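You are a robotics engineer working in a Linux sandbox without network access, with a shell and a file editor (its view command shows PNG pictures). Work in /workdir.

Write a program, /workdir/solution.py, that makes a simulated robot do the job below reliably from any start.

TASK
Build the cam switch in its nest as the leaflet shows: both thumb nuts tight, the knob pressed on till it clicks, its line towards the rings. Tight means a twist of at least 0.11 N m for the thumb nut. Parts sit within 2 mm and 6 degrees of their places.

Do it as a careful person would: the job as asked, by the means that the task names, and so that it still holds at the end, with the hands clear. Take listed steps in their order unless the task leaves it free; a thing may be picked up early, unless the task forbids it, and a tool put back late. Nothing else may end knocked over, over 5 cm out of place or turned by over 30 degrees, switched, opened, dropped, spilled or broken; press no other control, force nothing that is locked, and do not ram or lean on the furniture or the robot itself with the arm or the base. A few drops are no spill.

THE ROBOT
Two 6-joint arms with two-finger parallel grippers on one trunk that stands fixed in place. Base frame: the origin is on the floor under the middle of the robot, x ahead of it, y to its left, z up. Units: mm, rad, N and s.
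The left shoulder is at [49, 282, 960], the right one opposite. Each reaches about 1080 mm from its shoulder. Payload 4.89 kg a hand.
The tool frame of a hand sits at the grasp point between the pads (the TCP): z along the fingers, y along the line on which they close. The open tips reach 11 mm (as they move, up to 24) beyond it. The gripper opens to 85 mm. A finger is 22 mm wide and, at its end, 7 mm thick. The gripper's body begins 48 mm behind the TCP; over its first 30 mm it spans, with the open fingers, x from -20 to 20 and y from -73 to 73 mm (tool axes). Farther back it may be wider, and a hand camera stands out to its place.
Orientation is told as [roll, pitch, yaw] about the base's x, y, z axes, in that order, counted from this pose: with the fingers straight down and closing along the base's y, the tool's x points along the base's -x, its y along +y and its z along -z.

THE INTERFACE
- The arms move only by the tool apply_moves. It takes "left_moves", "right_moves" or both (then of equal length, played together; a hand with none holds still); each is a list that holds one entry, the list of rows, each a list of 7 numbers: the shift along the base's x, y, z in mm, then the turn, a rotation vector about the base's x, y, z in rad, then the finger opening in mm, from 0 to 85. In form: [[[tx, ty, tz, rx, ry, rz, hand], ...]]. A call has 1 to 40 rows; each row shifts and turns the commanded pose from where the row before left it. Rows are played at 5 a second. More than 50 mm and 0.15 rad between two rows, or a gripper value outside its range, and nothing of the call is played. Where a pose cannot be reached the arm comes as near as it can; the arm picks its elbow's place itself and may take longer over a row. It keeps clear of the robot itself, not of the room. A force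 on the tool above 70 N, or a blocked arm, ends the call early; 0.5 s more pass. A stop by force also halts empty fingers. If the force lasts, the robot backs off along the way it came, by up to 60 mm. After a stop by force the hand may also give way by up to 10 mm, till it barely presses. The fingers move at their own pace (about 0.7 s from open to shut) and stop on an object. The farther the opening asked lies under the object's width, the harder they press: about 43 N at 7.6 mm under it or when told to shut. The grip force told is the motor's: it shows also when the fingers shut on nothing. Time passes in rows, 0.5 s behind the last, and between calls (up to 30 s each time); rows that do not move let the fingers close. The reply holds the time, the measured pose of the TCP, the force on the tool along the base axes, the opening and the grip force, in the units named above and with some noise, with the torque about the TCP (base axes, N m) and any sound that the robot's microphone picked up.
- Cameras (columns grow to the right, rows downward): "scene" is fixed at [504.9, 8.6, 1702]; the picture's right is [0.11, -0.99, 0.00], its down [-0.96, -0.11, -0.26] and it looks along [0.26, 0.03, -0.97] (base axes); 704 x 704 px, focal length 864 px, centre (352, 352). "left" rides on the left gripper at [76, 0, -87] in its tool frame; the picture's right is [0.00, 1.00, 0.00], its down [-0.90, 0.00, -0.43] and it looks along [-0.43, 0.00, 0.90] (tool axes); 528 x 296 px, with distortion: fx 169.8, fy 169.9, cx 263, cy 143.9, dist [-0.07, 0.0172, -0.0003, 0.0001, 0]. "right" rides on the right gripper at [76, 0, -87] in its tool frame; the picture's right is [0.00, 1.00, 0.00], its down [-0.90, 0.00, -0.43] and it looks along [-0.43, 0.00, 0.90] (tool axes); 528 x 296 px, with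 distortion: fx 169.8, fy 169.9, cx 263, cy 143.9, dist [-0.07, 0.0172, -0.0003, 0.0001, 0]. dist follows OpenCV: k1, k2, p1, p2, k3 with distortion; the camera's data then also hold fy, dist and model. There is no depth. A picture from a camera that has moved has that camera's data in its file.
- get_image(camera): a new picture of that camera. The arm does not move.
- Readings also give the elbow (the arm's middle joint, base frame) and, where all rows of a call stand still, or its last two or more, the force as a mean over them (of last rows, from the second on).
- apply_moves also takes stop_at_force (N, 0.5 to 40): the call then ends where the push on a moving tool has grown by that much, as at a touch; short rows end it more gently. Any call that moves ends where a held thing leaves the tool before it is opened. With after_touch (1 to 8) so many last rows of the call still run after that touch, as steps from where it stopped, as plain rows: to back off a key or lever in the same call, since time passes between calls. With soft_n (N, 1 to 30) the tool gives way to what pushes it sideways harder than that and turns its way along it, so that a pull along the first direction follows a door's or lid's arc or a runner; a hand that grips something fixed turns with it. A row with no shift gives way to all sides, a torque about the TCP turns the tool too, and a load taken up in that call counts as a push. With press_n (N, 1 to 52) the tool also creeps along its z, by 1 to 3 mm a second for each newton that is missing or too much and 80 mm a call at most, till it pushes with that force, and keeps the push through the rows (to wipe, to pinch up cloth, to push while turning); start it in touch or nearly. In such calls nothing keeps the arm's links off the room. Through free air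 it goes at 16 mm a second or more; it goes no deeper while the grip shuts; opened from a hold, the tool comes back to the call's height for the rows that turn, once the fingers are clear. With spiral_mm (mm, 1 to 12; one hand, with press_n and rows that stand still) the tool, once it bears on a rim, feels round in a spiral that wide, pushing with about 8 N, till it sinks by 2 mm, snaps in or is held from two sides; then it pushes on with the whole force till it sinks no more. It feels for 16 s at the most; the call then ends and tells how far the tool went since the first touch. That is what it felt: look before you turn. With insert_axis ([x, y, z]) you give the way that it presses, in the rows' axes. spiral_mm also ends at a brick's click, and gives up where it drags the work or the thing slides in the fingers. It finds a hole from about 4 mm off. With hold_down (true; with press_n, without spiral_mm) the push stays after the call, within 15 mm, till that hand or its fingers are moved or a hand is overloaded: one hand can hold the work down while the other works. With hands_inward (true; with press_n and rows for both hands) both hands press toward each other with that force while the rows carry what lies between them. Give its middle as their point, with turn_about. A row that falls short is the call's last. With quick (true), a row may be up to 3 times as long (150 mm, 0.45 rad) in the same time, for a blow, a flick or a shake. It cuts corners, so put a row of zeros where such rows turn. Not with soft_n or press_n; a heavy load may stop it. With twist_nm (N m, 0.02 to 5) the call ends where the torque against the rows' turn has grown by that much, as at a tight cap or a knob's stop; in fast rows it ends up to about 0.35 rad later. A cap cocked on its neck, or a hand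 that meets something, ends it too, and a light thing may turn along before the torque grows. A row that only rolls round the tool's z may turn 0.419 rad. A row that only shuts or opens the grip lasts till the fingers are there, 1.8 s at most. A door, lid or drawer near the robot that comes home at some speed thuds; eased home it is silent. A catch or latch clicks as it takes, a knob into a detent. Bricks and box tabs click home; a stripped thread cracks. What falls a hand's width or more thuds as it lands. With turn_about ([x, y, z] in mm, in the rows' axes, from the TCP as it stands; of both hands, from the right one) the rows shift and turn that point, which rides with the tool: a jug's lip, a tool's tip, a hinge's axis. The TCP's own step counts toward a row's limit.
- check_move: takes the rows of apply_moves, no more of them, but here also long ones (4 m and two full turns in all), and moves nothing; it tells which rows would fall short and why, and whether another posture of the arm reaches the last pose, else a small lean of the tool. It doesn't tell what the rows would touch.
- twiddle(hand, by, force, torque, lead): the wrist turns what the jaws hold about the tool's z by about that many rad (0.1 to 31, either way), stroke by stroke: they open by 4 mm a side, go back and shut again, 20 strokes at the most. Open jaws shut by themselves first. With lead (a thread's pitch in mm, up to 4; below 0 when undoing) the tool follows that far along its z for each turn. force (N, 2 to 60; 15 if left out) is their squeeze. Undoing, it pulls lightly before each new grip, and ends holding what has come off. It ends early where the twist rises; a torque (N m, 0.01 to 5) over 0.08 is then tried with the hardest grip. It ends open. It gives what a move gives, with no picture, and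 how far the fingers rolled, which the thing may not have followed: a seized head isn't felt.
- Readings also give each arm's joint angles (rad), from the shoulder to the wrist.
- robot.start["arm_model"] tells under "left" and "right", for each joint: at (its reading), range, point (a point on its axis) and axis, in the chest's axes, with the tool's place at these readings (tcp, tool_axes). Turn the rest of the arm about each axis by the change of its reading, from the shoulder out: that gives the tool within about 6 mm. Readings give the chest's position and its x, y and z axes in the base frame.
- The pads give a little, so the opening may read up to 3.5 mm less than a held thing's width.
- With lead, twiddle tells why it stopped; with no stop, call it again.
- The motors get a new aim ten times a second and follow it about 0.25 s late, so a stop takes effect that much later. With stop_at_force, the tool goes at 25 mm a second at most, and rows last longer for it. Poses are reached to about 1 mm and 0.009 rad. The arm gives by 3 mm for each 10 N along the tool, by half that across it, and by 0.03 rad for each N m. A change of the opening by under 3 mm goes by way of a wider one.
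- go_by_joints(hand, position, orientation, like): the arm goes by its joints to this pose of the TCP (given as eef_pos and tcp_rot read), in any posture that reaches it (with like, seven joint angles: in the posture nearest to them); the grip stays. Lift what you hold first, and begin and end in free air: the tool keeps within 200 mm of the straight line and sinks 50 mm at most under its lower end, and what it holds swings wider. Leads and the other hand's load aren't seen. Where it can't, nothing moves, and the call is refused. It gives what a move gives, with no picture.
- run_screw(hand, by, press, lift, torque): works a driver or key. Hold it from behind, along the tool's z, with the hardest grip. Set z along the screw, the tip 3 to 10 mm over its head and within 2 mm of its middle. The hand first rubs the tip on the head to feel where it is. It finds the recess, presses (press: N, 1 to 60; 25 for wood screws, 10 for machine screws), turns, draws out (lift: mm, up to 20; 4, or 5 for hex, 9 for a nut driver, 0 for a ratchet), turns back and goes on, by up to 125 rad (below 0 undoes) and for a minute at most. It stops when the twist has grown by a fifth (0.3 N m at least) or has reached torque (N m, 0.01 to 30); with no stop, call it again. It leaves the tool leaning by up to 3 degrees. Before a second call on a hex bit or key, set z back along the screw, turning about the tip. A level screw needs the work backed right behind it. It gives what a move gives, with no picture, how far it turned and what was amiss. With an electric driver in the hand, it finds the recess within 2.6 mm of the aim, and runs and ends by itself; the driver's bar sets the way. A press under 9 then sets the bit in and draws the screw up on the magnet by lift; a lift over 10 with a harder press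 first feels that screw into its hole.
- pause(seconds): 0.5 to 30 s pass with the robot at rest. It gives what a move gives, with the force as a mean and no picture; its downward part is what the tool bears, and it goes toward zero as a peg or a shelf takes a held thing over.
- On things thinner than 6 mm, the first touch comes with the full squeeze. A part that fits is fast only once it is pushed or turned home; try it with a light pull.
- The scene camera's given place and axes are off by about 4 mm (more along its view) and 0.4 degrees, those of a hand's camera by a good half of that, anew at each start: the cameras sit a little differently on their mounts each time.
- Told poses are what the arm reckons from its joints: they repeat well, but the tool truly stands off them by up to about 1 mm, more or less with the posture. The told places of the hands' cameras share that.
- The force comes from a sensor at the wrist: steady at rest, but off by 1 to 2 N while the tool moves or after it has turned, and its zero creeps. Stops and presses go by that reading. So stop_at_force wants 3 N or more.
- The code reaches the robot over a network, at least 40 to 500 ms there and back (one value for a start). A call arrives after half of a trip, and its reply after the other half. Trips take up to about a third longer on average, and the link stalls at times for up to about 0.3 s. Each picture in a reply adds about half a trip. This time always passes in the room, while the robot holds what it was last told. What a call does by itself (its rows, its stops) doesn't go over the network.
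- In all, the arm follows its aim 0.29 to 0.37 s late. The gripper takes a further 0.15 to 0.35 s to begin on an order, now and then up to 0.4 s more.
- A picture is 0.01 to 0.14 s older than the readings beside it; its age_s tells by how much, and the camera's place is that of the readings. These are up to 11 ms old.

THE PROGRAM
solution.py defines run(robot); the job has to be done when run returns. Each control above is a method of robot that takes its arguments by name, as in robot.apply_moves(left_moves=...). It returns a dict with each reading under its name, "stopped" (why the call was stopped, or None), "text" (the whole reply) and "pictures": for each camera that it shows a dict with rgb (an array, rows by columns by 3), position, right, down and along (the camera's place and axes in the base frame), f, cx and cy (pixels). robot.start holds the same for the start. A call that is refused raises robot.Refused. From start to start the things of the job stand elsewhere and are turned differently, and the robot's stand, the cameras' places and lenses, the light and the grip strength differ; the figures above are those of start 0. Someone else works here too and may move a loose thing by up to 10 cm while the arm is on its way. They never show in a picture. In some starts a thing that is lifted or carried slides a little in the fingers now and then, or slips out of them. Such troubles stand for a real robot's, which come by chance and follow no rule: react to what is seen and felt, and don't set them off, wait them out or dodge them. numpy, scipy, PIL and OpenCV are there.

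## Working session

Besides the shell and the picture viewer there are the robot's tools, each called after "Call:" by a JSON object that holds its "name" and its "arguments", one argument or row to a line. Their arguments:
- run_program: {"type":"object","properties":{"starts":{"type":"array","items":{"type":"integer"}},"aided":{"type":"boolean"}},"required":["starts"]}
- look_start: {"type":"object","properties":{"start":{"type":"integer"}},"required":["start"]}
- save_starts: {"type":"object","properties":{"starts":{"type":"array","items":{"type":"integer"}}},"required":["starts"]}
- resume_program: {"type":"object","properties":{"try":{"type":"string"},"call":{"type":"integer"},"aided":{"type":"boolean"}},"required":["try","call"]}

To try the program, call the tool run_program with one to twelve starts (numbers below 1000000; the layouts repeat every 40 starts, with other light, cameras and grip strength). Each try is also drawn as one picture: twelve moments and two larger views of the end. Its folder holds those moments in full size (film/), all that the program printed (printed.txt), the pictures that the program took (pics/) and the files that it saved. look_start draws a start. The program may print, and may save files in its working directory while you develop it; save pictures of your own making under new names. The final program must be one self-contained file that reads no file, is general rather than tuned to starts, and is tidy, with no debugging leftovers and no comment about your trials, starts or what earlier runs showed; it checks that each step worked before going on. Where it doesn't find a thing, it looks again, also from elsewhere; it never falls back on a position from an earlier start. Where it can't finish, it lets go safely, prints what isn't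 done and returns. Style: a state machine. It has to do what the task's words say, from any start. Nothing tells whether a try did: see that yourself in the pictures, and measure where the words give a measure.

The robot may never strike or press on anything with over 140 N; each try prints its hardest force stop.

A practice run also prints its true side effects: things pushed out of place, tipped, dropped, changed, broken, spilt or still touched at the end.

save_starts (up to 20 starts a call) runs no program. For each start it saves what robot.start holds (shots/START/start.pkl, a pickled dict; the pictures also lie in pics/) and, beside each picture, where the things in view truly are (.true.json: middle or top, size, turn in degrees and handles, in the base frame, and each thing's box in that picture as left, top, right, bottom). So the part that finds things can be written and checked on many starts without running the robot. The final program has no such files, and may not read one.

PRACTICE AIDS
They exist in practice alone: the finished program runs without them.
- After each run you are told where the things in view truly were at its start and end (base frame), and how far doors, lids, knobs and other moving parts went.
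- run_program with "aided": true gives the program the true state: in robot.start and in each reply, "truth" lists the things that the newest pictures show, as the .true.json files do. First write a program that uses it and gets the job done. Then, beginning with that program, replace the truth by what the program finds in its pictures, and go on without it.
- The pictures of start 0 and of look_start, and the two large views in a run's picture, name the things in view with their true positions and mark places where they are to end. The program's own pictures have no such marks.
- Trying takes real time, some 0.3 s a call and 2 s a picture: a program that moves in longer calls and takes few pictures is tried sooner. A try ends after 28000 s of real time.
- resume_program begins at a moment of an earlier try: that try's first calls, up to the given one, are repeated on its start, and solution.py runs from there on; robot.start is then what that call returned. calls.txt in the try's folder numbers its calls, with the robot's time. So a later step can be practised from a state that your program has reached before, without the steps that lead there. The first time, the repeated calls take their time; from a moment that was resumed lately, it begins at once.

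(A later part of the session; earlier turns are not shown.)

```bash
cd /workdir; grep -vE "^(CHOOSE|MEASURE|GRASP|INSPECT|VERIFY)" runs/009_start0/dev.txt | cut -c1-220
```

```text
SURVEY step 0 call 0 t=0
CALIBRATE step 0 call 3 t=5.7
calibrated left 8 [-0.47  0.86  1.94  3.52 -2.6  -1.    1.97  0.89 -0.  ] 1.0 [814.78  39.84 729.9    1.57  -0.     0.  ]
   measure shaft plate [707.35 181.92] 0.92 0.89 [-1.99 -0.23] | true-est ([0.6, 0.1, 0.1], 0.0, 0)
   again shaft plate [707.31 181.88] 0.84 [-0.04 -0.04] [ 0.21 -0.  ] 16.0 1.0 | true-est ([0.7, 0.1, 0.1], -0.5, 0)
   gripped 56.1 [ 0.  -0.2 -0.2] [0.  0.3 0.1] [ 0.35 -0.42  0.18]
   in hand [ 0.86  0.46 -0.    0.37  0.  ] 0.49
   in hand [ 1.47  0.05 -2.    0.22  1.61] 0.65
   held [ -0.28   0.   -25.6 ] true-est in hand [ 0.45  0.47 -0.1 ] tilt 0 w 56.1
INSERT step 0 call 34 t=64.9
   entered foot 8.9 [815.2  40. ] [-0.001, -0.003, -0.002] F [-0.3  0.2 -0.8] T [-0.02 -0.05  0.01] w 56.1 
   down foot 8.2 [815.3  39.8] [-0.001, -0.002, -0.002] F [-0.6  0.1  3.5] T [0.06 0.12 0.  ] w 56.1 
   seated shaft plate [814.78  39.84] 1.00 | true-est ([0.2, 0.2, 0.1], 0.0, 0)
   measure blue deck [828.54 336.31] 0.90 0.81 [-1.17  0.65] | true-est ([0.5, -0.3, -0.4], 0.2, 0)
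   again blue deck [828.19 336.12] 0.95 [-0.35 -0.18] [-0.49 -0.  ] 16.0 1.0 | true-est ([0.8, -0.1, -0.4], 0.2, 0)
   gripped 56.1 [ 0.  -0.3  0.2] [ 0.  -0.1  0. ] [-0.14 -0.01  0.18]
   in hand [-0.18 -0.01 -0.   -0.36  0.  ] 0.73
   in hand [ 0.85  0.03 -1.19 -0.15 -0.61] 0.8
   held [  0.17   0.   -22.1 ] true-est in hand [ 0.36  0.37 -0.  ] tilt 0 w 56.1
INSERT step 1 call 52 t=95.6
   entered foot 73.9 [815.2  39.5] [0.002, 0.002, -0.007] F [ 0.1  0.2 -0.6] T [-0.03  0.02  0.  ] w 56.1 
   down foot 19.9 [815.1  39.7] [-0.001, 0.0, -0.001] F [-0.3  0.1  2.4] T [-0.04  0.05 -0.03] w 56.1 
   seated blue deck [814.78  39.84] 1.00 | true-est ([1.2, 0.2, -0.4], 0.0, 0)
   measure cam [ 628.72 -108.28] 0.98 0.87 [-1.84 -0.11] | true-est ([0.3, 0.3, 0.1], -0.5, 0)
   again cam [ 628.87 -108.19] 1.00 [0.15 0.1 ] [-0.97 -0.  ] 16.0 1.0 | true-est ([0.1, 0.2, 0.1], -0.8, 0)
   gripped 21.9 [-0.2 -0.3  0.2] [-0.1  0.  -0.1] [ 0.28 -0.42  0.66]
   in hand [-0.03 -0.02 -0.   -0.21  0.  ] 0.93
   in hand [-0.4  -0.01  0.19 -0.09  2.04] 0.95
   held [ -0.56   0.   -26.9 ] true-est in hand [ 0.16  0.94 -0.1 ] tilt 0 w 21.9
INSERT step 2 call 70 t=128.2
   entered foot 77.3 [815.   39.1] [0.0, 0.004, -0.784] F [-0.2 -0.2 -0.1] T [ 0.03 -0.03 -0.01] w 21.9 
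   down foot 31.7 [815.3  39.2] [0.0, 0.004, -0.784] F [ 0.3 -0.1 -0.2] T [0.02 0.05 0.01] w 21.9 
   seated cam [814.78  39.84] 1.00 | true-est ([0.2, 0.2, -0.4], 0.0, 0)
   measure yellow deck [765.08 -81.61] 0.86 0.7 [-1.36  0.01] | true-est ([-0.1, 0.6, -0.4], 0.5, 0)
   again yellow deck [764.96 -81.29] 0.90 [-0.12  0.31] [-1.21 -0.  ] 16.0 1.0 | true-est ([0.0, 0.3, -0.4], 0.4, 0)
   gripped 56.1 [-0.3 -0.1  2.4] [0.  0.  0.4] [ 0.72 -0.09  0.38]
   in hand [-0.33  0.   -0.   -0.07  0.  ] 0.8
   in hand [ 0.25 -0.01 -0.7   0.03 -0.53] 0.85
   held [ -0.34   0.   -22.3 ] true-est in hand [ 0.2  -0.33  0.1 ] tilt 0 w 56.1
INSERT step 3 call 88 t=162.0
   entered foot 74.0 [815.3  39.3] [0.002, 0.004, 0.003] F [ 0.3  0.  -0.5] T [-0.02  0.03  0.  ] w 56.1 
   down foot 33.0 [815.8  39.2] [-0.002, 0.0, 0.002] F [-1.4  0.4  4.9] T [-0.03 -0.04 -0.01] w 56.1 
   seated yellow deck [814.78  39.84] 1.00 | true-est ([1.2, -0.8, -0.4], 0.0, 0)
   measure cam [ 894.13 -181.85] 0.96 0.88 [-0.74  1.23] | true-est ([0.9, -2.2, 0.1], -0.3, 0)
   again cam [ 892.17 -182.92] 1.00 [-1.96 -1.07] [ 0.09 -0.  ] 16.0 0.0 | true-est ([2.8, -1.1, 0.1], -0.2, 0)
   gripped 21.9 [-0.4 -0.6  0.1] [0.1 0.  0.2] [-0.23  0.25  0.36]
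FERRY step 4 call 105 t=197.5
   measure cam [ 771.23 -100.17] 0.98 0.85 [ 0.5  -0.24] | true-est ([-0.2, 0.2, 0.1], 1.9, 0)
   again cam [ 771.06 -100.02] 1.00 [-0.18  0.15] [ 0.19 -0.  ] 16.0 1.0 | true-est ([-0.1, 0.0, 0.1], -0.2, 0)
   gripped 22.5 [0.2 0.2 0.4] [ 0.  -0.1  0.2] [-0.63 -0.53 -0.64]
   in hand [-0.25 -0.01  0.    0.26  0.  ] 0.97
   in hand [-0.67 -0.03  0.36  0.31  0.84] 0.95
   held [  0.77   0.   -25.6 ] true-est in hand [-0.17 -0.28 -0.3 ] tilt 0 w 22.5
INSERT step 4 call 122 t=234.0
   entered foot 76.2 [814.3  40.5] [0.0, 0.002, -0.782] F [ 0.2 -0.1  0. ] T [0.01 0.04 0.01] w 22.5 
   down foot 45.6 [814.2  40.5] [0.0, 0.002, -0.782] F [-0.5 -0.3  0. ] T [ 0.03 -0.07  0.  ] w 22.5 
   seated cam [814.78  39.84] 1.00 | true-est ([0.2, 0.2, -0.4], 0.0, 0)
   measure red deck [870.69 165.3 ] 0.95 0.76 [-0.73  0.47] | true-est ([0.3, -0.3, -0.4], 0.3, 0)
   again red deck [870.25 165.4 ] 0.97 [-0.44  0.1 ] [-0.77 -0.  ] 16.0 1.0 | true-est ([0.7, -0.4, -0.4], 0.3, 0)
   gripped 56.1 [-0.4 -0.1  0.3] [0.1 0.2 0.3] [-0.19  0.   -0.22]
   in hand [-0.13  0.09 -0.    0.15  0.  ] 0.84
   in hand [ 0.57  0.03 -1.01 -0.06 -0.02] 0.86
   held [  0.07   0.   -21.7 ] true-est in hand [0.27 0.4  0.5 ] tilt 0 w 56.1
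INSERT step 5 call 140 t=264.4
   entered foot 73.6 [814.6  39.6] [0.002, -0.002, 0.002] F [-0.3  0.2 -0.1] T [-0.02 -0.03 -0.01] w 56.1 
   down foot 45.7 [814.9  39.9] [0.0, -0.004, 0.002] F [-0.8 -0.1  3.3] T [0.03 0.03 0.  ] w 56.1 
   seated red deck [814.78  39.84] 1.00 | true-est ([0.2, 0.2, -0.4], 0.0, 0)
   measure cam [ 811.44 -153.62] 1.00 0.86 [-3.3   0.79] | true-est ([2.6, -1.4, 0.1], 0.5, 0)
   again cam [ 810.84 -154.82] 1.00 [-0.61 -1.19] [ 0.41 -0.  ] 16.0 0.0 | true-est ([3.2, -0.2, 0.1], -0.1, 0)
   gripped 21.9 [ 0.3  0.5 -0.4] [0.  0.  0.3] [-0.44 -0.18  0.56]
FERRY step 6 call 157 t=298.4
   measure cam [ 761.38 -109.38] 1.00 0.85 [1.26 0.6 ] | true-est ([0.6, 0.4, 0.1], -0.2, 0)
   again cam [ 761.23 -109.15] 1.00 [-0.15  0.23] [-1.08 -0.  ] 16.0 1.0 | true-est ([0.8, 0.1, 0.1], -0.5, 0)
   gripped 21.9 [0.  0.3 0.1] [0.1 0.  0. ] [-0.28 -0.42  0.16]
   in hand [-0.14 -0.02 -0.    0.01  0.  ] 0.97
   in hand [-0.99 -0.01  0.85 -0.28  1.69] 0.97
   held [ -0.19   0.   -26.4 ] true-est in hand [ 0.18  0.59 -0.2 ] tilt 0 w 21.9
INSERT step 6 call 174 t=334.3
   entered foot 76.9 [814.6  39.8] [0.002, 0.003, -0.784] F [0.2 0.1 0.3] T [-0.01  0.01  0.  ] w 21.9 
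   down foot 58.6 [815.   39.5] [0.002, 0.003, -0.784] F [0.4 0.7 0.1] T [-0.09  0.04  0.01] w 21.9 
   seated cam [814.78  39.84] 1.00 | true-est ([0.2, 0.2, -0.4], 0.0, 0)
   measure dial plate [ 715.36 -221.91] 0.89 0.89 [-0.66 -1.09] | true-est ([0.6, 0.9, -0.4], -0.1, 0)
   again dial plate [ 715.23 -221.6 ] 1.00 [-0.13  0.31] [ 0.14 -0.08] 16.0 0.0 | true-est ([0.8, 0.6, -0.4], -0.0, 0)
   gripped 56.1 [0.1 0.  0.2] [ 0.1 -0.1  0.3] [ 1.02 -0.38  0.26]
FERRY step 7 call 190 t=364.7
   measure dial plate [ 701.08 -180.83] 0.88 0.88 [ 0.13 -0.23] | true-est ([0.9, -0.2, -0.4], 0.5, 0)
   again dial plate [ 701.21 -180.61] 0.99 [0.13 0.23] [ 0.17 -0.  ] 16.0 1.0 | true-est ([0.8, -0.4, -0.4], 0.3, 0)
   gripped 56.1 [-0.4  0.1  0.2] [-0.2  0.8  0.3] [0.42 0.23 0.38]
   in hand [ 0.08 -0.    0.   -0.15 -0.  ] 0.77
   in hand [ 0.18 -0.   -0.15 -0.04 -0.94] 0.77
   held [ -0.41   0.   -21.8 ] true-est in hand [0.24 0.2  0.5 ] tilt 0 w 56.1
INSERT step 7 call 206 t=393.5
   entered foot 74.1 [815.9  39.6] [0.0, 0.002, -0.005] F [-0.2 -0.1 -0.3] T [0.   0.   0.01] w 56.1 
   down foot 58.9 [815.6  39.9] [0.002, 0.002, -0.005] F [-0.8  0.2  3.9] T [0.07 0.07 0.  ] w 56.1 
   seated dial plate [814.78  39.84] 1.00 | true-est ([1.2, 0.2, -0.4], 0.0, 0)
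   measure thumb nut [795.11 120.15] 1.00 0.92 [-0.5   0.64] | true-est ([-0.1, -0.2, 0.1], -0.9, 0)
   again thumb nut [794.21 120.26] 0.87 [-0.9   0.11] [-1.21 -0.  ] 16.0 1.0 | true-est ([0.8, -0.3, 0.1], -1.9, 0)
   gripped 14.7 [ 0.  -0.4  0.4] [0. 0. 0.] [ 0.29 -0.45  0.13]
   in hand [-0.17  0.04 -0.   -0.   -0.  ] 0.52
   in hand [ 3.83  0.01 -4.41  0.05 -3.17] 0.81
   held [ -0.58   0.   -29.6 ] true-est in hand [0.97 0.14 0.7 ] tilt 1 w 14.7
INSERT step 8 call 224 t=424.7
   down foot 72.7 [799.2  59.4] [-0.003, -0.002, -0.787] F [-0.1  0.7  0.4] T [-0.13  0.04  0.01] w 14.7 stop
TIGHTEN step 8 call 226 t=429.9
  [227 twiddle t=494.2] {'fingers rolled': 17.802, 'strokes': 7}
: [[1.0, 0.0, 0.0], [0.0, 1.0, 0.0], [0.0, 0.0, 1.0]]
fingers rolled: 17.802
strokes: 7
   twiddled foot 70.9 [798.2  59.4] [-0.012, -0.004, -2.884] F [-0.9 -0.6 -1.5] T [ 0.13 -0.18 -0.03] w 22.8 
  [228 twiddle t=556.8] {'fingers rolled': 15.708, 'strokes': 6}
: [[1.0, 0.0, 0.0], [0.0, 1.0, 0.0], [0.0, 0.0, 1.0]]
fingers rolled: 15.708
strokes: 6
   twiddled foot 72.4 [800.   59.8] [0.002, -0.003, -2.881] F [-0.2 -0.5 -1.5] T [ 0.13 -0.1  -0.03] w 22.8 
  [229 twiddle t=593.2] {'fingers rolled': 4.485, 'strokes': 4, 'stopped': 'the twist at the wrist rose to the torque asked for'}
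: [[1.0, 0.0, 0.0], [0.0, 1.0, 0.0], [0.0, 0.0, 1.0]]
fingers rolled: 4.485
strokes: 4
stopped: the twist at the wrist rose to the torque asked for
   twiddled foot 71.1 [799.   59.3] [-0.003, 0.0, -0.81] F [ 0.   0.7 -0.6] T [-0.09  0.01 -0.01] w 23.1 stop
  [230 twiddle t=606.6] {'fingers rolled': 0.0, 'strokes': 2, 'stopped': 'the twist at the wrist rose to the torque asked for'}
: [[1.0, 0.0, 0.0], [0.0, 1.0, 0.0], [0.0, 0.0, 1.0]]
fingers rolled: 0.0
strokes: 2
stopped: the twist at the wrist rose to the torque asked for
   twiddled foot 70.9 [798.9  59.2] [-0.003, 0.002, -0.916] F [-0.3  0.2 -0.6] T [-0.02 -0.04  0.  ] w 22.5 stop
  [231 twiddle t=619.0] {'fingers rolled': 0.017, 'strokes': 2, 'stopped': 'the twist at the wrist rose to the torque asked for'}
: [[1.0, 0.0, 0.0], [0.0, 1.0, 0.0], [0.0, 0.0, 1.0]]
fingers rolled: 0.017
strokes: 2
stopped: the twist at the wrist rose to the torque asked for
   twiddled foot 70.7 [798.8  59.1] [-0.004, 0.002, -1.031] F [-0.3  0.6 -0.5] T [-0.06 -0.05  0.  ] w 22.5 stop
  [232 twiddle t=631.8] {'fingers rolled': 0.0, 'strokes': 2, 'stopped': 'the twist at the wrist rose to the torque asked for'}
: [[1.0, 0.0, 0.0], [0.0, 1.0, 0.0], [0.0, 0.0, 1.0]]
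fingers rolled: 0.0
strokes: 2
stopped: the twist at the wrist rose to the torque asked for
   twiddled foot 70.9 [799.2  59.2] [-0.005, 0.003, -1.152] F [ 0.2  0.3 -0.7] T [-0.03  0.02 -0.02] w 22.5 stop
   seated thumb nut [798.79  59.85] 1.00 | true-est ([0.2, 0.1, 0.1], -5.0, 0)
   measure thumb nut [ 978.93 -136.65] 0.90 0.93 [-1.75  1.07] | true-est ([2.1, -1.3, 0.1], 5.7, 0)
   again thumb nut [ 977.76 -136.39] 0.87 [-1.17  0.26] [ 0.06 -0.22] 16.0 0.0 | true-est ([3.2, -1.6, 0.1], 6.3, 0)
   gripped 14.7 [0.  0.4 0.4] [0.  0.  0.1] [-0.08  0.57  0.24]
FERRY step 9 call 245 t=660.5
   measure thumb nut [797.86 -68.24] 1.00 0.91 [ 1.87 -0.05] | true-est ([0.1, 0.2, 0.1], -2.0, 0)
   again thumb nut [797.66 -67.4 ] 0.90 [-0.2   0.84] [-0.49 -0.  ] 16.0 1.0 | true-est ([0.3, -0.6, 0.1], 5.0, 0)
   gripped 14.7 [-0.2 -0.5 -0.2] [0. 0. 0.] [ 0.34 -0.16  0.53]
   in hand [-0.36 -0.23 -0.    0.   -0.  ] 0.68
   in hand [ 3.28 -0.01 -6.47 -0.04 10.8 ] 0.79
   held [ -0.43   0.   -30.  ] true-est in hand [0.58 0.18 0.3 ] tilt 0 w 14.7
INSERT step 9 call 262 t=697.5
   down foot 72.5 [831.3  19.1] [0.0, 0.0, -0.791] F [-0.6 -0.1  0.8] T [ 0.05 -0.08  0.01] w 14.7 stop
TIGHTEN step 9 call 264 t=702.9
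  [265 twiddle t=767.6] {'fingers rolled': 17.802, 'strokes': 7}
: [[1.0, 0.0, 0.0], [0.0, 1.0, 0.0], [0.0, 0.0, 1.0]]
fingers rolled: 17.802
strokes: 7
   twiddled foot 70.9 [831.3  19.9] [-0.005, -0.009, -2.887] F [-0.3 -1.2 -1.4] T [ 0.22 -0.1  -0.03] w 22.5 
  [266 twiddle t=830.0] {'fingers rolled': 15.708, 'strokes': 6}
: [[1.0, 0.0, 0.0], [0.0, 1.0, 0.0], [0.0, 0.0, 1.0]]
fingers rolled: 15.708
strokes: 6
   twiddled foot 69.5 [831.1  19.6] [0.002, -0.002, -2.89] F [-0.6 -1.1 -0.6] T [ 0.21 -0.17 -0.02] w 22.5 
  [267 twiddle t=866.9] {'fingers rolled': 4.503, 'strokes': 4, 'stopped': 'the twist at the wrist rose to the torque asked for'}
: [[1.0, 0.0, 0.0], [0.0, 1.0, 0.0], [0.0, 0.0, 1.0]]
fingers rolled: 4.503
strokes: 4
stopped: the twist at the wrist rose to the torque asked for
   twiddled foot 69.3 [831.   20.1] [-0.007, 0.0, -0.477] F [-0.1  0.3  0.6] T [-0.07  0.01  0.  ] w 22.5 stop
  [268 twiddle t=879.9] {'fingers rolled': 0.0, 'strokes': 2, 'stopped': 'the twist at the wrist rose to the torque asked for'}
: [[1.0, 0.0, 0.0], [0.0, 1.0, 0.0], [0.0, 0.0, 1.0]]
fingers rolled: 0.0
strokes: 2
stopped: the twist at the wrist rose to the torque asked for
   twiddled foot 69.4 [831.2  20. ] [-0.005, -0.002, -0.579] F [-0.2 -0.4  0.2] T [ 0.04 -0.01  0.  ] w 22.5 stop
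  [269 twiddle t=892.5] {'fingers rolled': 0.017, 'strokes': 2, 'stopped': 'the twist at the wrist rose to the torque asked for'}
: [[1.0, 0.0, 0.0], [0.0, 1.0, 0.0], [0.0, 0.0, 1.0]]
fingers rolled: 0.017
strokes: 2
stopped: the twist at the wrist rose to the torque asked for
   twiddled foot 69.7 [831.4  19.9] [-0.003, -0.002, -0.679] F [-0.3 -0.5 -0.1] T [ 0.08 -0.02  0.  ] w 22.5 stop
  [270 twiddle t=905.5] {'fingers rolled': 0.017, 'strokes': 2, 'stopped': 'the twist at the wrist rose to the torque asked for'}
: [[1.0, 0.0, 0.0], [0.0, 1.0, 0.0], [0.0, 0.0, 1.0]]
fingers rolled: 0.017
strokes: 2
stopped: the twist at the wrist rose to the torque asked for
   twiddled foot 69.9 [831.4  19.7] [-0.002, -0.003, -0.771] F [ 0.1 -0.5  0.2] T [0.08 0.02 0.  ] w 22.8 stop
   seated thumb nut [830.76  19.83] 1.00 | true-est ([0.2, 0.2, 0.1], 6.0, 0)
   measure knob [648.19  34.81] 1.00 0.88 [-0.76 -0.09] | true-est ([0.8, 0.2, -0.4], -0.4, 0)
   again knob [647.64  34.73] 0.98 [-0.55 -0.08] [ 0.55 -0.  ] 16.0 1.0 | true-est ([1.4, 0.3, -0.4], 0.1, 0)
   gripped 12.0 [-0.3 -0.1  0. ] [-0.1  0.   0. ] [ 0.01  0.09 -0.2 ]
   in hand [-0.25 -0.02  0.    0.05 -0.  ] 0.73
   in hand [-0.39 -0.05  1.87  0.04 -1.78] 0.76
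   held [  0.03   0.   -41.3 ] true-est in hand [-0.23  0.3   0.4 ] tilt 0 w 12.0
INSERT step 10 call 284 t=927.2
   entered foot 77.1 [814.9  39.9] [0.0, 0.0, 0.002] F [-0.1  0.2 -0.3] T [-0.04  0.02  0.01] w 12.0 
  [287 apply_moves t=933.7] {'heard': 'snap'}
   down foot 68.7 [814.7  39.8] [-0.002, 0.0, 0.0] F [-1.4  1.   4.6] T [-0.09  0.05 -0.01] w 12.0 
PRESS step 10 call 287 t=933.7
   pressed foot 68.6 [814.9  39.6] [-0.002, -0.002, 0.0] F [-7.2  3.6 34.6] T [-0.01  0.38 -0.05] w 12.0 
   seated knob [814.78  39.84] 1.00 | true-est ([0.2, 0.2, 0.1], 0.0, 0)
FINISH step 11 call 292 t=942.7
```

```bash
cd /workdir && ls && wc -l src/*.py w/*.py && cat mk.sh && cat src/a_geom.py src/b_parts.py
```

```text
__pycache__
mk.sh
pics
runs
shots
solution.py
src
start0
w
   99 src/a_geom.py
  106 src/b_parts.py
  220 src/c_vision.py
  127 src/d_arm.py
  366 src/e_job.py
   45 w/base.py
   21 w/col.py
   48 w/dev.py
   16 w/lib.py
    8 w/mont.py
   13 w/rect.py
   39 w/t_cal.py
   35 w/t_scene.py
   13 w/x_cal.py
 1156 total
#!/bin/bash
cd /workdir; cat src/*.py $1 w/dev.py > solution.py; python3 -m py_compile solution.py; date
"""Builds the cam switch in its nest, in the order of the leaflet.

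The scene camera finds the things roughly. The hand nearer to the nest (the
builder) calibrates its camera on the nest, measures each part from close by and
fits it. Parts beyond its reach are first brought nearer. Units: mm, rad, N.
"""
from dataclasses import dataclass, replace
from enum import Enum, auto
from functools import cached_property
from itertools import product

import cv2
import numpy as np
from scipy.optimize import least_squares
from scipy.spatial import ConvexHull
from scipy.spatial.transform import Rotation

PI = np.pi
BENCH_Z = 730.0


# ---------------------------------------------------------------- geometry

def frame(x=0.0, y=0.0, z=0.0, yaw=0.0, pitch=0.0, roll=0.0):
    cy, sy, cp, sp = np.cos(yaw), np.sin(yaw), np.cos(pitch), np.sin(pitch)
    cr, sr = np.cos(roll), np.sin(roll)
    return np.array([[cy * cp, cy * sp * sr - sy * cr, cy * sp * cr + sy * sr, x],
                     [sy * cp, sy * sp * sr + cy * cr, sy * sp * cr - cy * sr, y],
                     [-sp, cp * sr, cp * cr, z],
                     [0.0, 0.0, 0.0, 1.0]])


def inverse(T):
    return np.linalg.inv(T)


def apply(T, points):
    return np.asarray(points, float) @ T[:3, :3].T + T[:3, 3]


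def yaw_of(T):
    return np.arctan2(T[1, 0], T[0, 0])


def numbers_of(T):
    """The six numbers from which frame() makes T."""
    return np.r_[T[:3, 3], yaw_of(T), -np.arcsin(np.clip(T[2, 0], -1, 1)), np.arctan2(T[2, 1], T[2, 2])]


def wrap(angle, period=2 * PI):
    return (angle + period / 2) % period - period / 2


def length(v):
    return np.linalg.norm(v, axis=-1)


def unit(v):
    return v / np.maximum(length(v), 1e-9)[..., None]


def ring(radius, z, x=0.0, y=0.0, lobes=0.0):
    """Points round a level circle, anticlockwise; with lobes, a cam's outline."""
    a = np.linspace(0, 2 * PI, 4 * int(max(3, 0.9 * radius)), endpoint=False)
    r = radius + lobes * np.cos(4 * a)
    return np.c_[x + r * np.cos(a), y + r * np.sin(a), np.full(len(a), z)]


def block(half_x, half_y, low, high):
    return np.array(list(product((-half_x, half_x), (-half_y, half_y), (low, high))), float)


def drum(radius, low, high, **shape):
    return np.r_[ring(radius, low, **shape), ring(radius, high, **shape)]


def curve_edge(points):
    """An edge is a set of rows: a point, the edge's direction there, and how far a side face drops from it."""
    return np.c_[points, unit(np.roll(points, -1, 0) - np.roll(points, 1, 0)), np.zeros(len(points))]


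def line_edge(start, end, spacing=2.0):
    start, end = np.array(start, float), np.array(end, float)
    count = max(3, int(length(end - start) / spacing))
    along = np.linspace(0, 1, count + 2)[1:-1, None]
    return np.c_[start + along * (end - start), np.tile(unit(end - start), (count, 1)), np.zeros(count)]


def box_edge(half_x, half_y, z):
    corners = [(half_x, -half_y, z), (half_x, half_y, z), (-half_x, half_y, z), (-half_x, -half_y, z)]
    return np.vstack([line_edge(corners[i - 1], corners[i]) for i in range(4)])


def with_sides(top):
    """A level edge, the side face under it and that face's lower edge on the foot."""
    z = top[:, 2]
    return np.r_[np.c_[top[:, :6], z], np.c_[top[:, :2], 0 * z, top[:, 3:6], -z]]


# ------------------------------------------------------------------- parts

@dataclass(frozen=True, eq=False)
class Kind:
    """A sort of thing, in its own frame: the origin is the middle of its foot."""
    name: str
    colour: str
    solids: tuple            # convex point sets that make up its outline
    outline: np.ndarray      # outer edges, seen from above
    marks: np.ndarray        # edges within the top face
    period: float            # it looks the same after this turn
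    grips: tuple = ()        # (hand's yaw against the part, width between the pads)
    grip_z: float = 0.0      # finger tips over its foot
    spikes: tuple = ()       # tips of what stands out thinly

    @cached_property
    def points(self):
        return np.vstack(self.solids)

    @cached_property
    def edges(self):
        return np.r_[with_sides(self.outline), self.marks]

    @cached_property
    def height(self):
        return self.points[:, 2].max()

    @cached_property
    def radius(self):
        return length(self.points[:, :2]).max()

    @cached_property
    def faces(self):
        points = np.r_[self.points, np.reshape(self.spikes, (-1, 3))]
        return np.unique(ConvexHull(points).equations.round(4), axis=0)


RODS = ((20.0, 16.0), (-20.0, -16.0))
ROD_TOP, SHAFT_TOP = 68.7, 72.0
NEST_TOP, NEST_FLOOR = 12.0, 8.0
PLATE_GRIPS = ((0.0, 48.0), (PI / 2, 56.0))
NO_EDGES = np.zeros((0, 7))


def holes(middle_radius, z):
    return np.vstack([curve_edge(ring(middle_radius, z))] + [curve_edge(ring(2.8, z, *rod)) for rod in RODS])


def deck(colour):
    return Kind(colour + " deck", colour, (block(28, 24, 0, 13),), box_edge(28, 24, 13), holes(14.2, 13),
                PI, PLATE_GRIPS, 2.0)


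NEST = Kind("nest", "grey", (block(48, 36, 0, NEST_TOP),), box_edge(48, 36, NEST_TOP), NO_EDGES, PI)
PLATE = Kind("shaft plate", "dark", (block(28, 24, 0, 12),), box_edge(28, 24, 12), NO_EDGES, PI, PLATE_GRIPS, 5.5,
             tuple(np.vstack([ring(4, SHAFT_TOP, *rod) for rod in RODS])))
BLUE, YELLOW, RED = deck("blue"), deck("yellow"), deck("red")
DIAL = Kind("dial plate", "light", (block(28, 24, 0, 9),), box_edge(28, 24, 9), holes(5.0, 9), PI, PLATE_GRIPS, 1.5)
CAM = Kind("cam", "light", (drum(12, 0, 10, lobes=1),), curve_edge(ring(12, 10, lobes=1)), box_edge(3.3, 3.3, 10),
           PI / 2, ((PI / 4, 22.0), (-PI / 4, 22.0)), 2.0)
NUT = Kind("thumb nut", "brass", (drum(7.4, 0, 15),), curve_edge(ring(7.4, 14.5)), NO_EDGES,
           PI / 12, tuple((i * PI / 12, 14.7) for i in range(12)), 5.0)
KNOB_RIM = curve_edge(ring(13, 12))
KNOB = Kind("knob", "dark", (drum(13, 0, 12), block(6, 16, 12, 27)), KNOB_RIM[np.abs(KNOB_RIM[:, 0]) > 8],
            box_edge(1.2, 14.0, 27),
            PI, ((PI / 2, 12.0),), 17.0)
LEAFLET_HALF, LEAFLET_BACK, LEAFLET_TOP = 210.0, 150.0, 262.0
LEAFLET_FACE = np.array([(0, LEAFLET_HALF, 0), (0, -LEAFLET_HALF, 0),
                         (LEAFLET_BACK, -LEAFLET_HALF, LEAFLET_TOP), (LEAFLET_BACK, LEAFLET_HALF, LEAFLET_TOP)])
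LEAFLET = Kind("leaflet", "light", (np.r_[LEAFLET_FACE, LEAFLET_FACE[:2] + [193, 0, 0]],), NO_EDGES, NO_EDGES, 2 * PI)


@dataclass(frozen=True)
class Step:
    """A step of the leaflet: where the part's foot ends in the nest's frame, and where it first engages."""
    kind: Kind
    seat: tuple
    entry: float


ON_RODS, ON_SHAFT = NEST_FLOOR + ROD_TOP, NEST_FLOOR + SHAFT_TOP
STEPS = (Step(PLATE, (0, 0, NEST_FLOOR), NEST_TOP),
         Step(BLUE, (0, 0, 20), ON_RODS), Step(CAM, (0, 0, 22.5), ON_SHAFT),
         Step(YELLOW, (0, 0, 33), ON_RODS), Step(CAM, (0, 0, 35.5), ON_SHAFT),
         Step(RED, (0, 0, 46), ON_RODS), Step(CAM, (0, 0, 48.5), ON_SHAFT),
         Step(DIAL, (0, 0, 59), ON_RODS),
         Step(NUT, (*RODS[0], 68), ON_RODS), Step(NUT, (*RODS[1], 68), ON_RODS),
         Step(KNOB, (0, 0, 68.5), ON_SHAFT))


@dataclass(eq=False)
class Thing:
    kind: Kind
    pose: np.ndarray
    score: float = 1.0

    @property
    def xy(self):
        return self.pose[:2, 3]

    def distance(self, points):
        """How far each point lies outside the thing's convex hull, at least."""
        faces = self.kind.faces
        return (apply(inverse(self.pose), points) @ faces[:, :3].T + faces[:, 3]).max(-1)
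```

```bash
cd /workdir && cat src/c_vision.py
```

```text
# ------------------------------------------------------------------ vision

def ramp(value, low, high):
    return np.clip((value - low) / (high - low), 0, 1).astype(np.float32)


def blur(image, sigma):
    return cv2.GaussianBlur(image, (0, 0), sigma)


class View:
    """A picture with its camera; pose, where given, replaces the camera's told pose."""

    def __init__(self, picture, pose=None):
        self.rgb = np.asarray(picture["rgb"], np.float32)
        if pose is None:
            pose = frame(*picture["position"])
            pose[:3, :3] = Rotation.from_matrix(np.c_[picture["right"], picture["down"], picture["along"]]).as_matrix()
        self.pose = pose
        self.focal = np.array([picture["f"], picture.get("fy", picture["f"])])
        self.centre = np.array([picture["cx"], picture["cy"]]) - 0.5
        self.dist = picture.get("dist", (0, 0, 0, 0, 0))

    def pixels(self, q):
        """Pixels of points given in the camera's frame."""
        depth = np.maximum(q[..., 2], 1.0)
        x, y = q[..., 0] / depth, q[..., 1] / depth
        k1, k2, p1, p2, k3 = self.dist
        r = np.minimum(x * x + y * y, 9.0)
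        s = 1 + r * (k1 + r * (k2 + r * k3))
        bent = np.stack([x * s + 2 * p1 * x * y + p2 * (r + 2 * x * x),
                         y * s + 2 * p2 * x * y + p1 * (r + 2 * y * y)], -1)
        return np.clip(bent * self.focal + self.centre, -1e4, 1e4)

    def project(self, points):
        return self.pixels(apply(inverse(self.pose), points))

    def inside(self, uv, margin=0.0):
        size = np.array(self.rgb.shape[1::-1])
        return np.all((uv >= margin) & (uv <= size - 1 - margin), -1)

    def sample(self, uv, image=None):
        return cv2.remap(self.rgb if image is None else image, uv.astype(np.float32), None,
                         cv2.INTER_CUBIC, borderMode=cv2.BORDER_REPLICATE)

    def bench_tint(self):
        """The green bench's red and blue against its green, as logarithms."""
        log = np.log(self.rgb[::3, ::3] + 4)
        tint = log[..., ::2] - log[..., 1:2]
        green = (tint[..., 0] < -0.08) & (tint[..., 1] < -0.03) & (tint.sum(-1) < -0.2)
        return np.median(tint[green], 0) if green.sum() > 50 else np.array([-0.19, -0.17])


def match_edges(view, edges, to_camera, reach):
    """Looks up to reach pixels to both sides of each edge point for the sharpest step."""
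    uv = view.pixels(apply(to_camera, edges[:, :3]))
    along = unit(view.pixels(apply(to_camera, edges[:, :3] + 0.3 * edges[:, 3:6])) - uv)
    normal = along[:, ::-1] * [-1, 1]
    drop = edges[:, 6]
    side = ((view.pixels(apply(to_camera, edges[:, :3] - np.outer(drop, [0, 0, 1]))) - uv) * normal).sum(1)
    shows = view.inside(uv, reach + 2) & np.where(drop < 0, side < -3, (side < 1) | (side > 3))
    offsets = np.arange(-reach - 0.75, reach + 0.76, 0.25)
    line = uv[:, None] + offsets[None, :, None] * normal[:, None]
    profile = sum(view.sample(line + aside * along[:, None]) for aside in (-0.8, 0.0, 0.8)) / 3
    profile += 1.5 * (profile - profile.mean(-1, keepdims=True))      # colour counts more than shade
    step = length(profile[:, 4:] - profile[:, :-4]) / np.sqrt(profile.mean((1, 2)) + 10)[:, None]
    offsets = offsets[3:-3]
    before, here, after = step[:, :-2], step[:, 1:-1], step[:, 2:]
    peaks = here * ((here >= before) & (here > after))
    at = np.arange(len(uv)), np.argmax(peaks * np.exp(-0.5 * (offsets / reach) ** 2), 1)
    bend = np.minimum(before[at] - 2 * here[at] + after[at], -1e-6)
    shift = offsets[at[1]] + 0.125 * np.clip((before[at] - after[at]) / bend, -1, 1)
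    return uv + shift[:, None] * normal, normal, ramp(peaks[at], 0.4, 1.2) * shows, shows


def fit_edges(views, edges, to_cameras, spread, reaches=(5, 3, 2, 1.5)):
    """Finds the numbers x, within about spread, for which to_cameras(x) lays edges on the pictures.

    Also gives the share of the edges in sight that the pictures bear out.
    """
    spread = np.asarray(spread, float)
    x = np.zeros(len(spread))

    def misses(x):
        return np.array([((view.pixels(apply(T, edges[:, :3])) - found) * normal).sum(1)
                         for view, T, (found, normal, *_) in zip(views, to_cameras(x), matches)])

    for reach in reaches:
        matches = [match_edges(view, edges, T, reach) for view, T in zip(views, to_cameras(x))]
        weight, shows = (np.array([match[i] for match in matches]) for i in (2, 3))
        scale = 0.2 * reach

        def residuals(x):
            miss = misses(x)
            soft = np.sign(miss) * scale * np.sqrt(np.log1p((miss / scale) ** 2))
            return np.r_[(weight * soft).ravel(), 0.4 * x / spread]

        x = least_squares(residuals, x, x_scale=spread, max_nfev=12).x
    return x, np.sum((np.abs(misses(x)) < 0.8) & (weight > 0.2)) / max(shows.sum(), 0.25 * shows.size)


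class Chart:
    """A picture redrawn from above, one pixel a millimetre, with a mask for each colour."""
    LEVEL = 10.0

    def __init__(self, view, middle, half, bench_z, lowest_row=np.inf):
        self.view, self.bench_z = view, bench_z
        self.corner = np.round(np.asarray(middle, float) - half)
        x, y = np.meshgrid(*(corner + np.arange(2 * half) for corner in self.corner))
        uv = view.project(np.stack([x, y, np.full(x.shape, bench_z + self.LEVEL)], -1))
        seen = view.inside(uv) & (uv[..., 1] < lowest_row)
        log = np.log(np.maximum(view.sample(uv, blur(view.rgb, 0.7)), 0) + 4)
        red, blue = np.moveaxis(log[..., ::2] - log[..., 1:2] - view.bench_tint(), -1, 0)
        bench = ramp(np.hypot(red, blue), 0.15, 0.08) * seen
        small = [cv2.resize(a, None, fx=0.25, fy=0.25, interpolation=cv2.INTER_AREA)
                 for a in (log[..., 1] * (bench > 0.9), np.float32(bench > 0.9))]
        level = (blur(small[0], 8) + 0.01 * small[0].sum() / (small[1].sum() + 1)) / (blur(small[1], 8) + 0.01)
        bright = log[..., 1] - cv2.resize(level, x.shape[::-1])
        masks = {"blue": ramp(blue - red, 0.2, 0.4), "red": ramp(red + np.minimum(blue, 0), 0.4, 0.6),
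                 "yellow": ramp(-blue, 0.1, 0.3)}
        grey = (1 - bench) * (1 - np.maximum.reduce(list(masks.values())))
        masks.update(bench=bench, grey=grey, light=grey * ramp(bright, -0.1, 0.15),
                     dark=np.maximum(grey * ramp(bright, 0.15, -0.05), ramp(bright, -0.9, -1.2) * (grey + bench)),
                     brass=np.maximum(ramp(-blue, 0.06, 0.18), 0.7 * grey * ramp(bright, 0.2, 0.4)))
        self.masks = {name: np.float32(mask * seen) for name, mask in masks.items()}
        self.bright = np.float32(bright)
        self.free = np.uint8(seen)

    def spots(self, points):
        """Where points of the room show in the chart."""
        eye = self.view.pose[:3, 3]
        rays = points - eye
        reach = (eye[2] - self.bench_z - self.LEVEL) / np.maximum(-rays[:, 2:], 5.0)
        return eye[:2] + reach * rays[:, :2] - self.corner

    def paint(self, image, points, value, origin=(0, 0)):
        hull = cv2.convexHull(np.int32(np.round(8 * (self.spots(points) - origin))))
        cv2.fillConvexPoly(image, hull, value, shift=3)

    def cover(self, solids, pose):
        """Takes what a known thing hides out of the search."""
        for solid in solids:
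            self.paint(self.free, apply(pose, solid), 0)

    def bench_outline(self):
        solid = cv2.morphologyEx(np.uint8(blur(self.masks["bench"], 2) > 0.8), cv2.MORPH_OPEN, np.ones((9, 9)))
        contours = cv2.findContours(solid, cv2.RETR_EXTERNAL, cv2.CHAIN_APPROX_SIMPLE)[0]
        if not contours:
            return None
        return np.float32(cv2.convexHull(max(contours, key=cv2.contourArea))[:, 0] + self.corner)

    def keep_within(self, outline):
        within = cv2.fillConvexPoly(np.zeros_like(self.free), np.int32(outline - self.corner), 1)
        self.free &= cv2.dilate(within, np.ones((5, 5)))

    def find_leaflet(self):
        """The leaflet's lower edge: a long border with paper behind it and bench before it."""
        paper, bench = (cv2.resize(self.masks[name], None, fx=0.25, fy=0.25, interpolation=cv2.INTER_AREA)
                        for name in ("light", "bench"))
        x, y = 4.0 * np.mgrid[-64:65, -64:65][::-1]
        best, pose = 1.0, None
        for yaw in np.radians(np.arange(-50, 51, 2)):
            back, side = x * np.cos(yaw) + y * np.sin(yaw), np.abs(y * np.cos(yaw) - x * np.sin(yaw))
            sheet, front, ends = (np.float32(m) / m.sum() for m in (
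                (back > 0) & (back < 24) & (side < LEAFLET_HALF), (back < 0) & (back > -24) & (side < LEAFLET_HALF),
                (back > 0) & (back < 24) & (side > LEAFLET_HALF + 8) & (side < LEAFLET_HALF + 40)))
            score = cv2.filter2D(paper, -1, sheet - 0.2 * ends, borderType=cv2.BORDER_CONSTANT) \
                + cv2.filter2D(bench, -1, front - sheet, borderType=cv2.BORDER_CONSTANT)
            _, top, _, at = cv2.minMaxLoc(score)
            if top > best:
                best, pose = top, frame(*(self.corner + 4 * np.array(at) + 1.5), self.bench_z, yaw)
        return pose

    def find(self, kind, count=1, least=0.45):
        """The best matches for upright things of one kind; each is then taken out of the search."""
        found = []
        size = 0.45 * np.sqrt(cv2.contourArea(cv2.convexHull(np.float32(kind.points[:, :2]))))
        for _ in range(count):
            mask = self.masks[kind.colour] * self.free
            inner, outer = (cv2.blur(mask, (2 * int(k * size) + 1,) * 2) for k in (0.9, 1.9))
            blobs = inner - outer
            matches = []
            for _ in range(6):
                _, top, _, at = cv2.minMaxLoc(blobs)
                if top < 0.15:
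                    break
                cv2.circle(blobs, at, int(2 * size), 0, -1)
                matches.append(self.match(kind, mask, np.array(at)))
            best = max(matches, key=lambda thing: thing.score, default=None)
            if best is None or best.score < least:
                break
            self.cover([solid * [1.08, 1.08, 1] for solid in kind.solids], best.pose)
            found.append(best)
        return found

    def match(self, kind, mask, at):
        """Turns and shifts the kind's silhouette till it fills with its colour, with none around it."""
        half, slack = int(kind.radius + 0.7 * kind.height + 8), int(4 + 0.25 * kind.radius)
        side = 2 * (half + slack) + 1
        patch, bright = (cv2.getRectSubPix(a, (side, side), tuple(map(float, at))) for a in (mask, self.bright))
        best = Thing(kind, None, -np.inf)
        for yaw in np.arange(0, kind.period - 0.01, PI / 24):
            pose = frame(*(self.corner + at), self.bench_z, yaw)
            body = np.zeros((2 * half + 1,) * 2, np.float32)
            for solid in kind.solids:
                self.paint(body, apply(pose, solid), 1.0, at - half)
            around = cv2.dilate(body, cv2.getStructuringElement(cv2.MORPH_ELLIPSE, (11, 11))) - body
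            score = cv2.matchTemplate(patch, body / body.sum() - around / around.sum(), cv2.TM_CCORR)
            if kind is KNOB:
                line, bar = np.zeros_like(body), np.zeros_like(body)
                self.paint(line, apply(pose, kind.marks[:, :3]), 1.0, at - half)
                self.paint(bar, apply(pose, kind.marks[:, :3] * [4, 1, 1]), 1.0, at - half)
                contrast = cv2.matchTemplate(bright, line / line.sum() - bar / bar.sum(), cv2.TM_CCORR)
                score += 0.4 * np.tanh(2 * contrast) - 0.1
            _, top, _, shift = cv2.minMaxLoc(score)
            if top > best.score:
                best = Thing(kind, frame(*(self.corner + at + shift - slack), self.bench_z, yaw), top)
        return best
```

```bash
cd /workdir && cat src/d_arm.py
```

```text
# -------------------------------------------------------------------- arms
# A hand's frame sits at the TCP, with z up the hand, y along the closing line and the camera
# towards -x. A stance is the six numbers of that frame, its yaw not wrapped.

def stance(x, y, z, yaw=0.0, pitch=0.0, roll=0.0):
    return np.array([x, y, z, yaw, pitch, roll], float)


def at_height(place, z):
    return np.r_[place[:2], z, place[3:]]


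def tip_reach(opening):
    """How far the finger tips stand beyond the TCP."""
    return np.sqrt(57.5 ** 2 - (opening / 2 - 5.5) ** 2) - 33.0


def finger_points(opening):
    tip, inner = -tip_reach(opening), opening / 2
    levels = ((11, 0, 0), (11, 3.5, 0), (11, 7, 0), (8, 13, 8), (11, 7, 20), (10, 18, 24), (14, 26, 40), (20, 0, 40))
    return np.array([(x * half, side * (inner + out), tip + up)
                     for half, out, up in levels for x in np.linspace(-1, 1, 7) for side in (-1, 1)])


HAND_BALLS = np.array([(0, 45, 45, 28), (0, -45, 45, 28), (0, 50, 70, 28), (0, -50, 70, 28), (0, 0, 85, 42),
                       (0, 0, 130, 45), (0, 0, 185, 48), (0, 0, 242, 62), (50, 0, 140, 30),
                       (-82, 0, 100, 28), (-55, 0, 125, 25)], float)


class Arm:
    def __init__(self, robot, side):
        self.robot, self.side = robot, side
        self.reading = robot.start
        self.opening = 85.0
        self.camera = inverse(self.pose) @ View(robot.start["pictures"][side]).pose
        self.stance = numbers_of(self.pose)
        self.aim, self.agreed = self.stance.copy(), 1
        model = robot.start["arm_model"][side]
        point, axis = np.array(model["point"]), np.array(model["axis"])
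        self.base = point[0] + robot.start["chest position"]
        self.span = sum(length(np.cross(point[b] - point[a], axis[1])) for a, b in ((1, 3), (3, 4)))
        self.sidestep = (point[5] - point[0]) @ axis[1]
        self.wrist = abs((point[6] - point[5]) @ axis[5])
        self.tool = abs((model["tcp"] - point[5]) @ axis[6])
        self.rest = stance(430, self.base[1] * 1.12, BENCH_Z + 250)

    def read(self, name):
        return np.array(self.reading[f"{self.side}_{name}"], float)

    @property
    def pose(self):
        return frame(*self.read("eef_pos"), *self.read("tcp_rot")[::-1])

    def heading(self, xy):
        """Direction of the arm's plane with the wrist over xy."""
        d = np.asarray(xy)[:2] - self.base[:2]
        return np.arctan2(d[1], d[0]) - np.arcsin(np.clip(self.sidestep / length(d), -1, 1))

    def unwound(self, place):
        """The same stance, its yaw counted from the wrist's middle."""
        heading = self.heading(place)
        return np.r_[place[:3], heading + wrap(place[3] - heading), place[4:]]

    def stretch(self, place):
        """The share of the arm's span that a stance takes; over 1 it is out of reach."""
        up = frame(*place)[:3, 2]
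        top = place[:3] + self.tool * up
        heading = self.heading(top)
        across = np.array([-np.sin(heading), np.cos(heading), 0.0])
        wrist = top - self.wrist * unit(np.cross(across, up)) - self.sidestep * across
        return length(wrist - self.base) / self.span if abs(place[3] - heading) < 2.8 else 2.0

    def look(self):
        return View(self.robot.get_image(camera=self.side)["pictures"][self.side], self.pose @ self.camera)

    def move(self, *places, opening=None, pace=40.0, rest=0, free=True, **options):
        """Goes through the stances and tells why it stopped early, or None."""
        if opening is not None:
            self.opening = float(np.clip(opening, 0, 85))
        path, last = [], self.stance
        for place in places or [last]:
            steps = int(np.ceil(max(1, length((place - last)[:3]) / pace, np.abs(place - last)[3:].sum() / 0.13)))
            path += list(np.linspace(last, place, steps + 1)[1:])
            last = place
        path += [last] * rest
        for first in range(0, len(path), 40):
            leg = [self.aim] + path[first:first + 40]
            rows = [[*(b - a)[:3], *Rotation.from_matrix(frame(*b)[:3, :3] @ frame(*a)[:3, :3].T).as_rotvec(),
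                     self.opening] for a, b in zip(leg, leg[1:])]
            self.reading = self.robot.apply_moves(**{self.side + "_moves": [np.array(rows).tolist()]}, **options)
            self.stance, self.aim = leg[-1].copy(), leg[-1].copy()
            stopped = self.reading["stopped"]
            if stopped and "on the row's line" in stopped and length((leg[-1] - leg[1])[:2]) < 0.01:
                self.stance[2] = self.aim[2] = self.pose[2, 3]
            elif stopped or "press_n" in options or "soft_n" in options:
                self.take_stock()
            elif free:
                self.agreed = min(self.agreed + 1, 5)
                self.aim += (self.measured() - self.aim) / self.agreed
            if stopped:
                return stopped
        return None

    def measured(self):
        return self.unwound(numbers_of(self.pose))

    def take_stock(self):
        """After a call that moved the arm by itself, the readings are all that is known of its aim."""
        self.stance, self.aim, self.agreed = self.measured(), self.measured(), 1

    def rise(self, z, **options):
        return self.move(at_height(self.stance, z), **options)

    def feel(self, z, force=5.0, pace=1.0):
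        """Sinks to z, or till it meets something; tells whether it did."""
        return self.rise(z, pace=pace, free=False, stop_at_force=force) is not None

    def grip(self, opening):
        self.opening = float(np.clip(opening, 0, 85))
        self.reading = self.robot.apply_moves(**{self.side + "_moves": [[[0.0] * 6 + [self.opening]]]})
        if self.reading["stopped"]:
            self.take_stock()

    def holds(self, width):
        return width - 4.0 < self.read("grip_width") < width + 2.5
```

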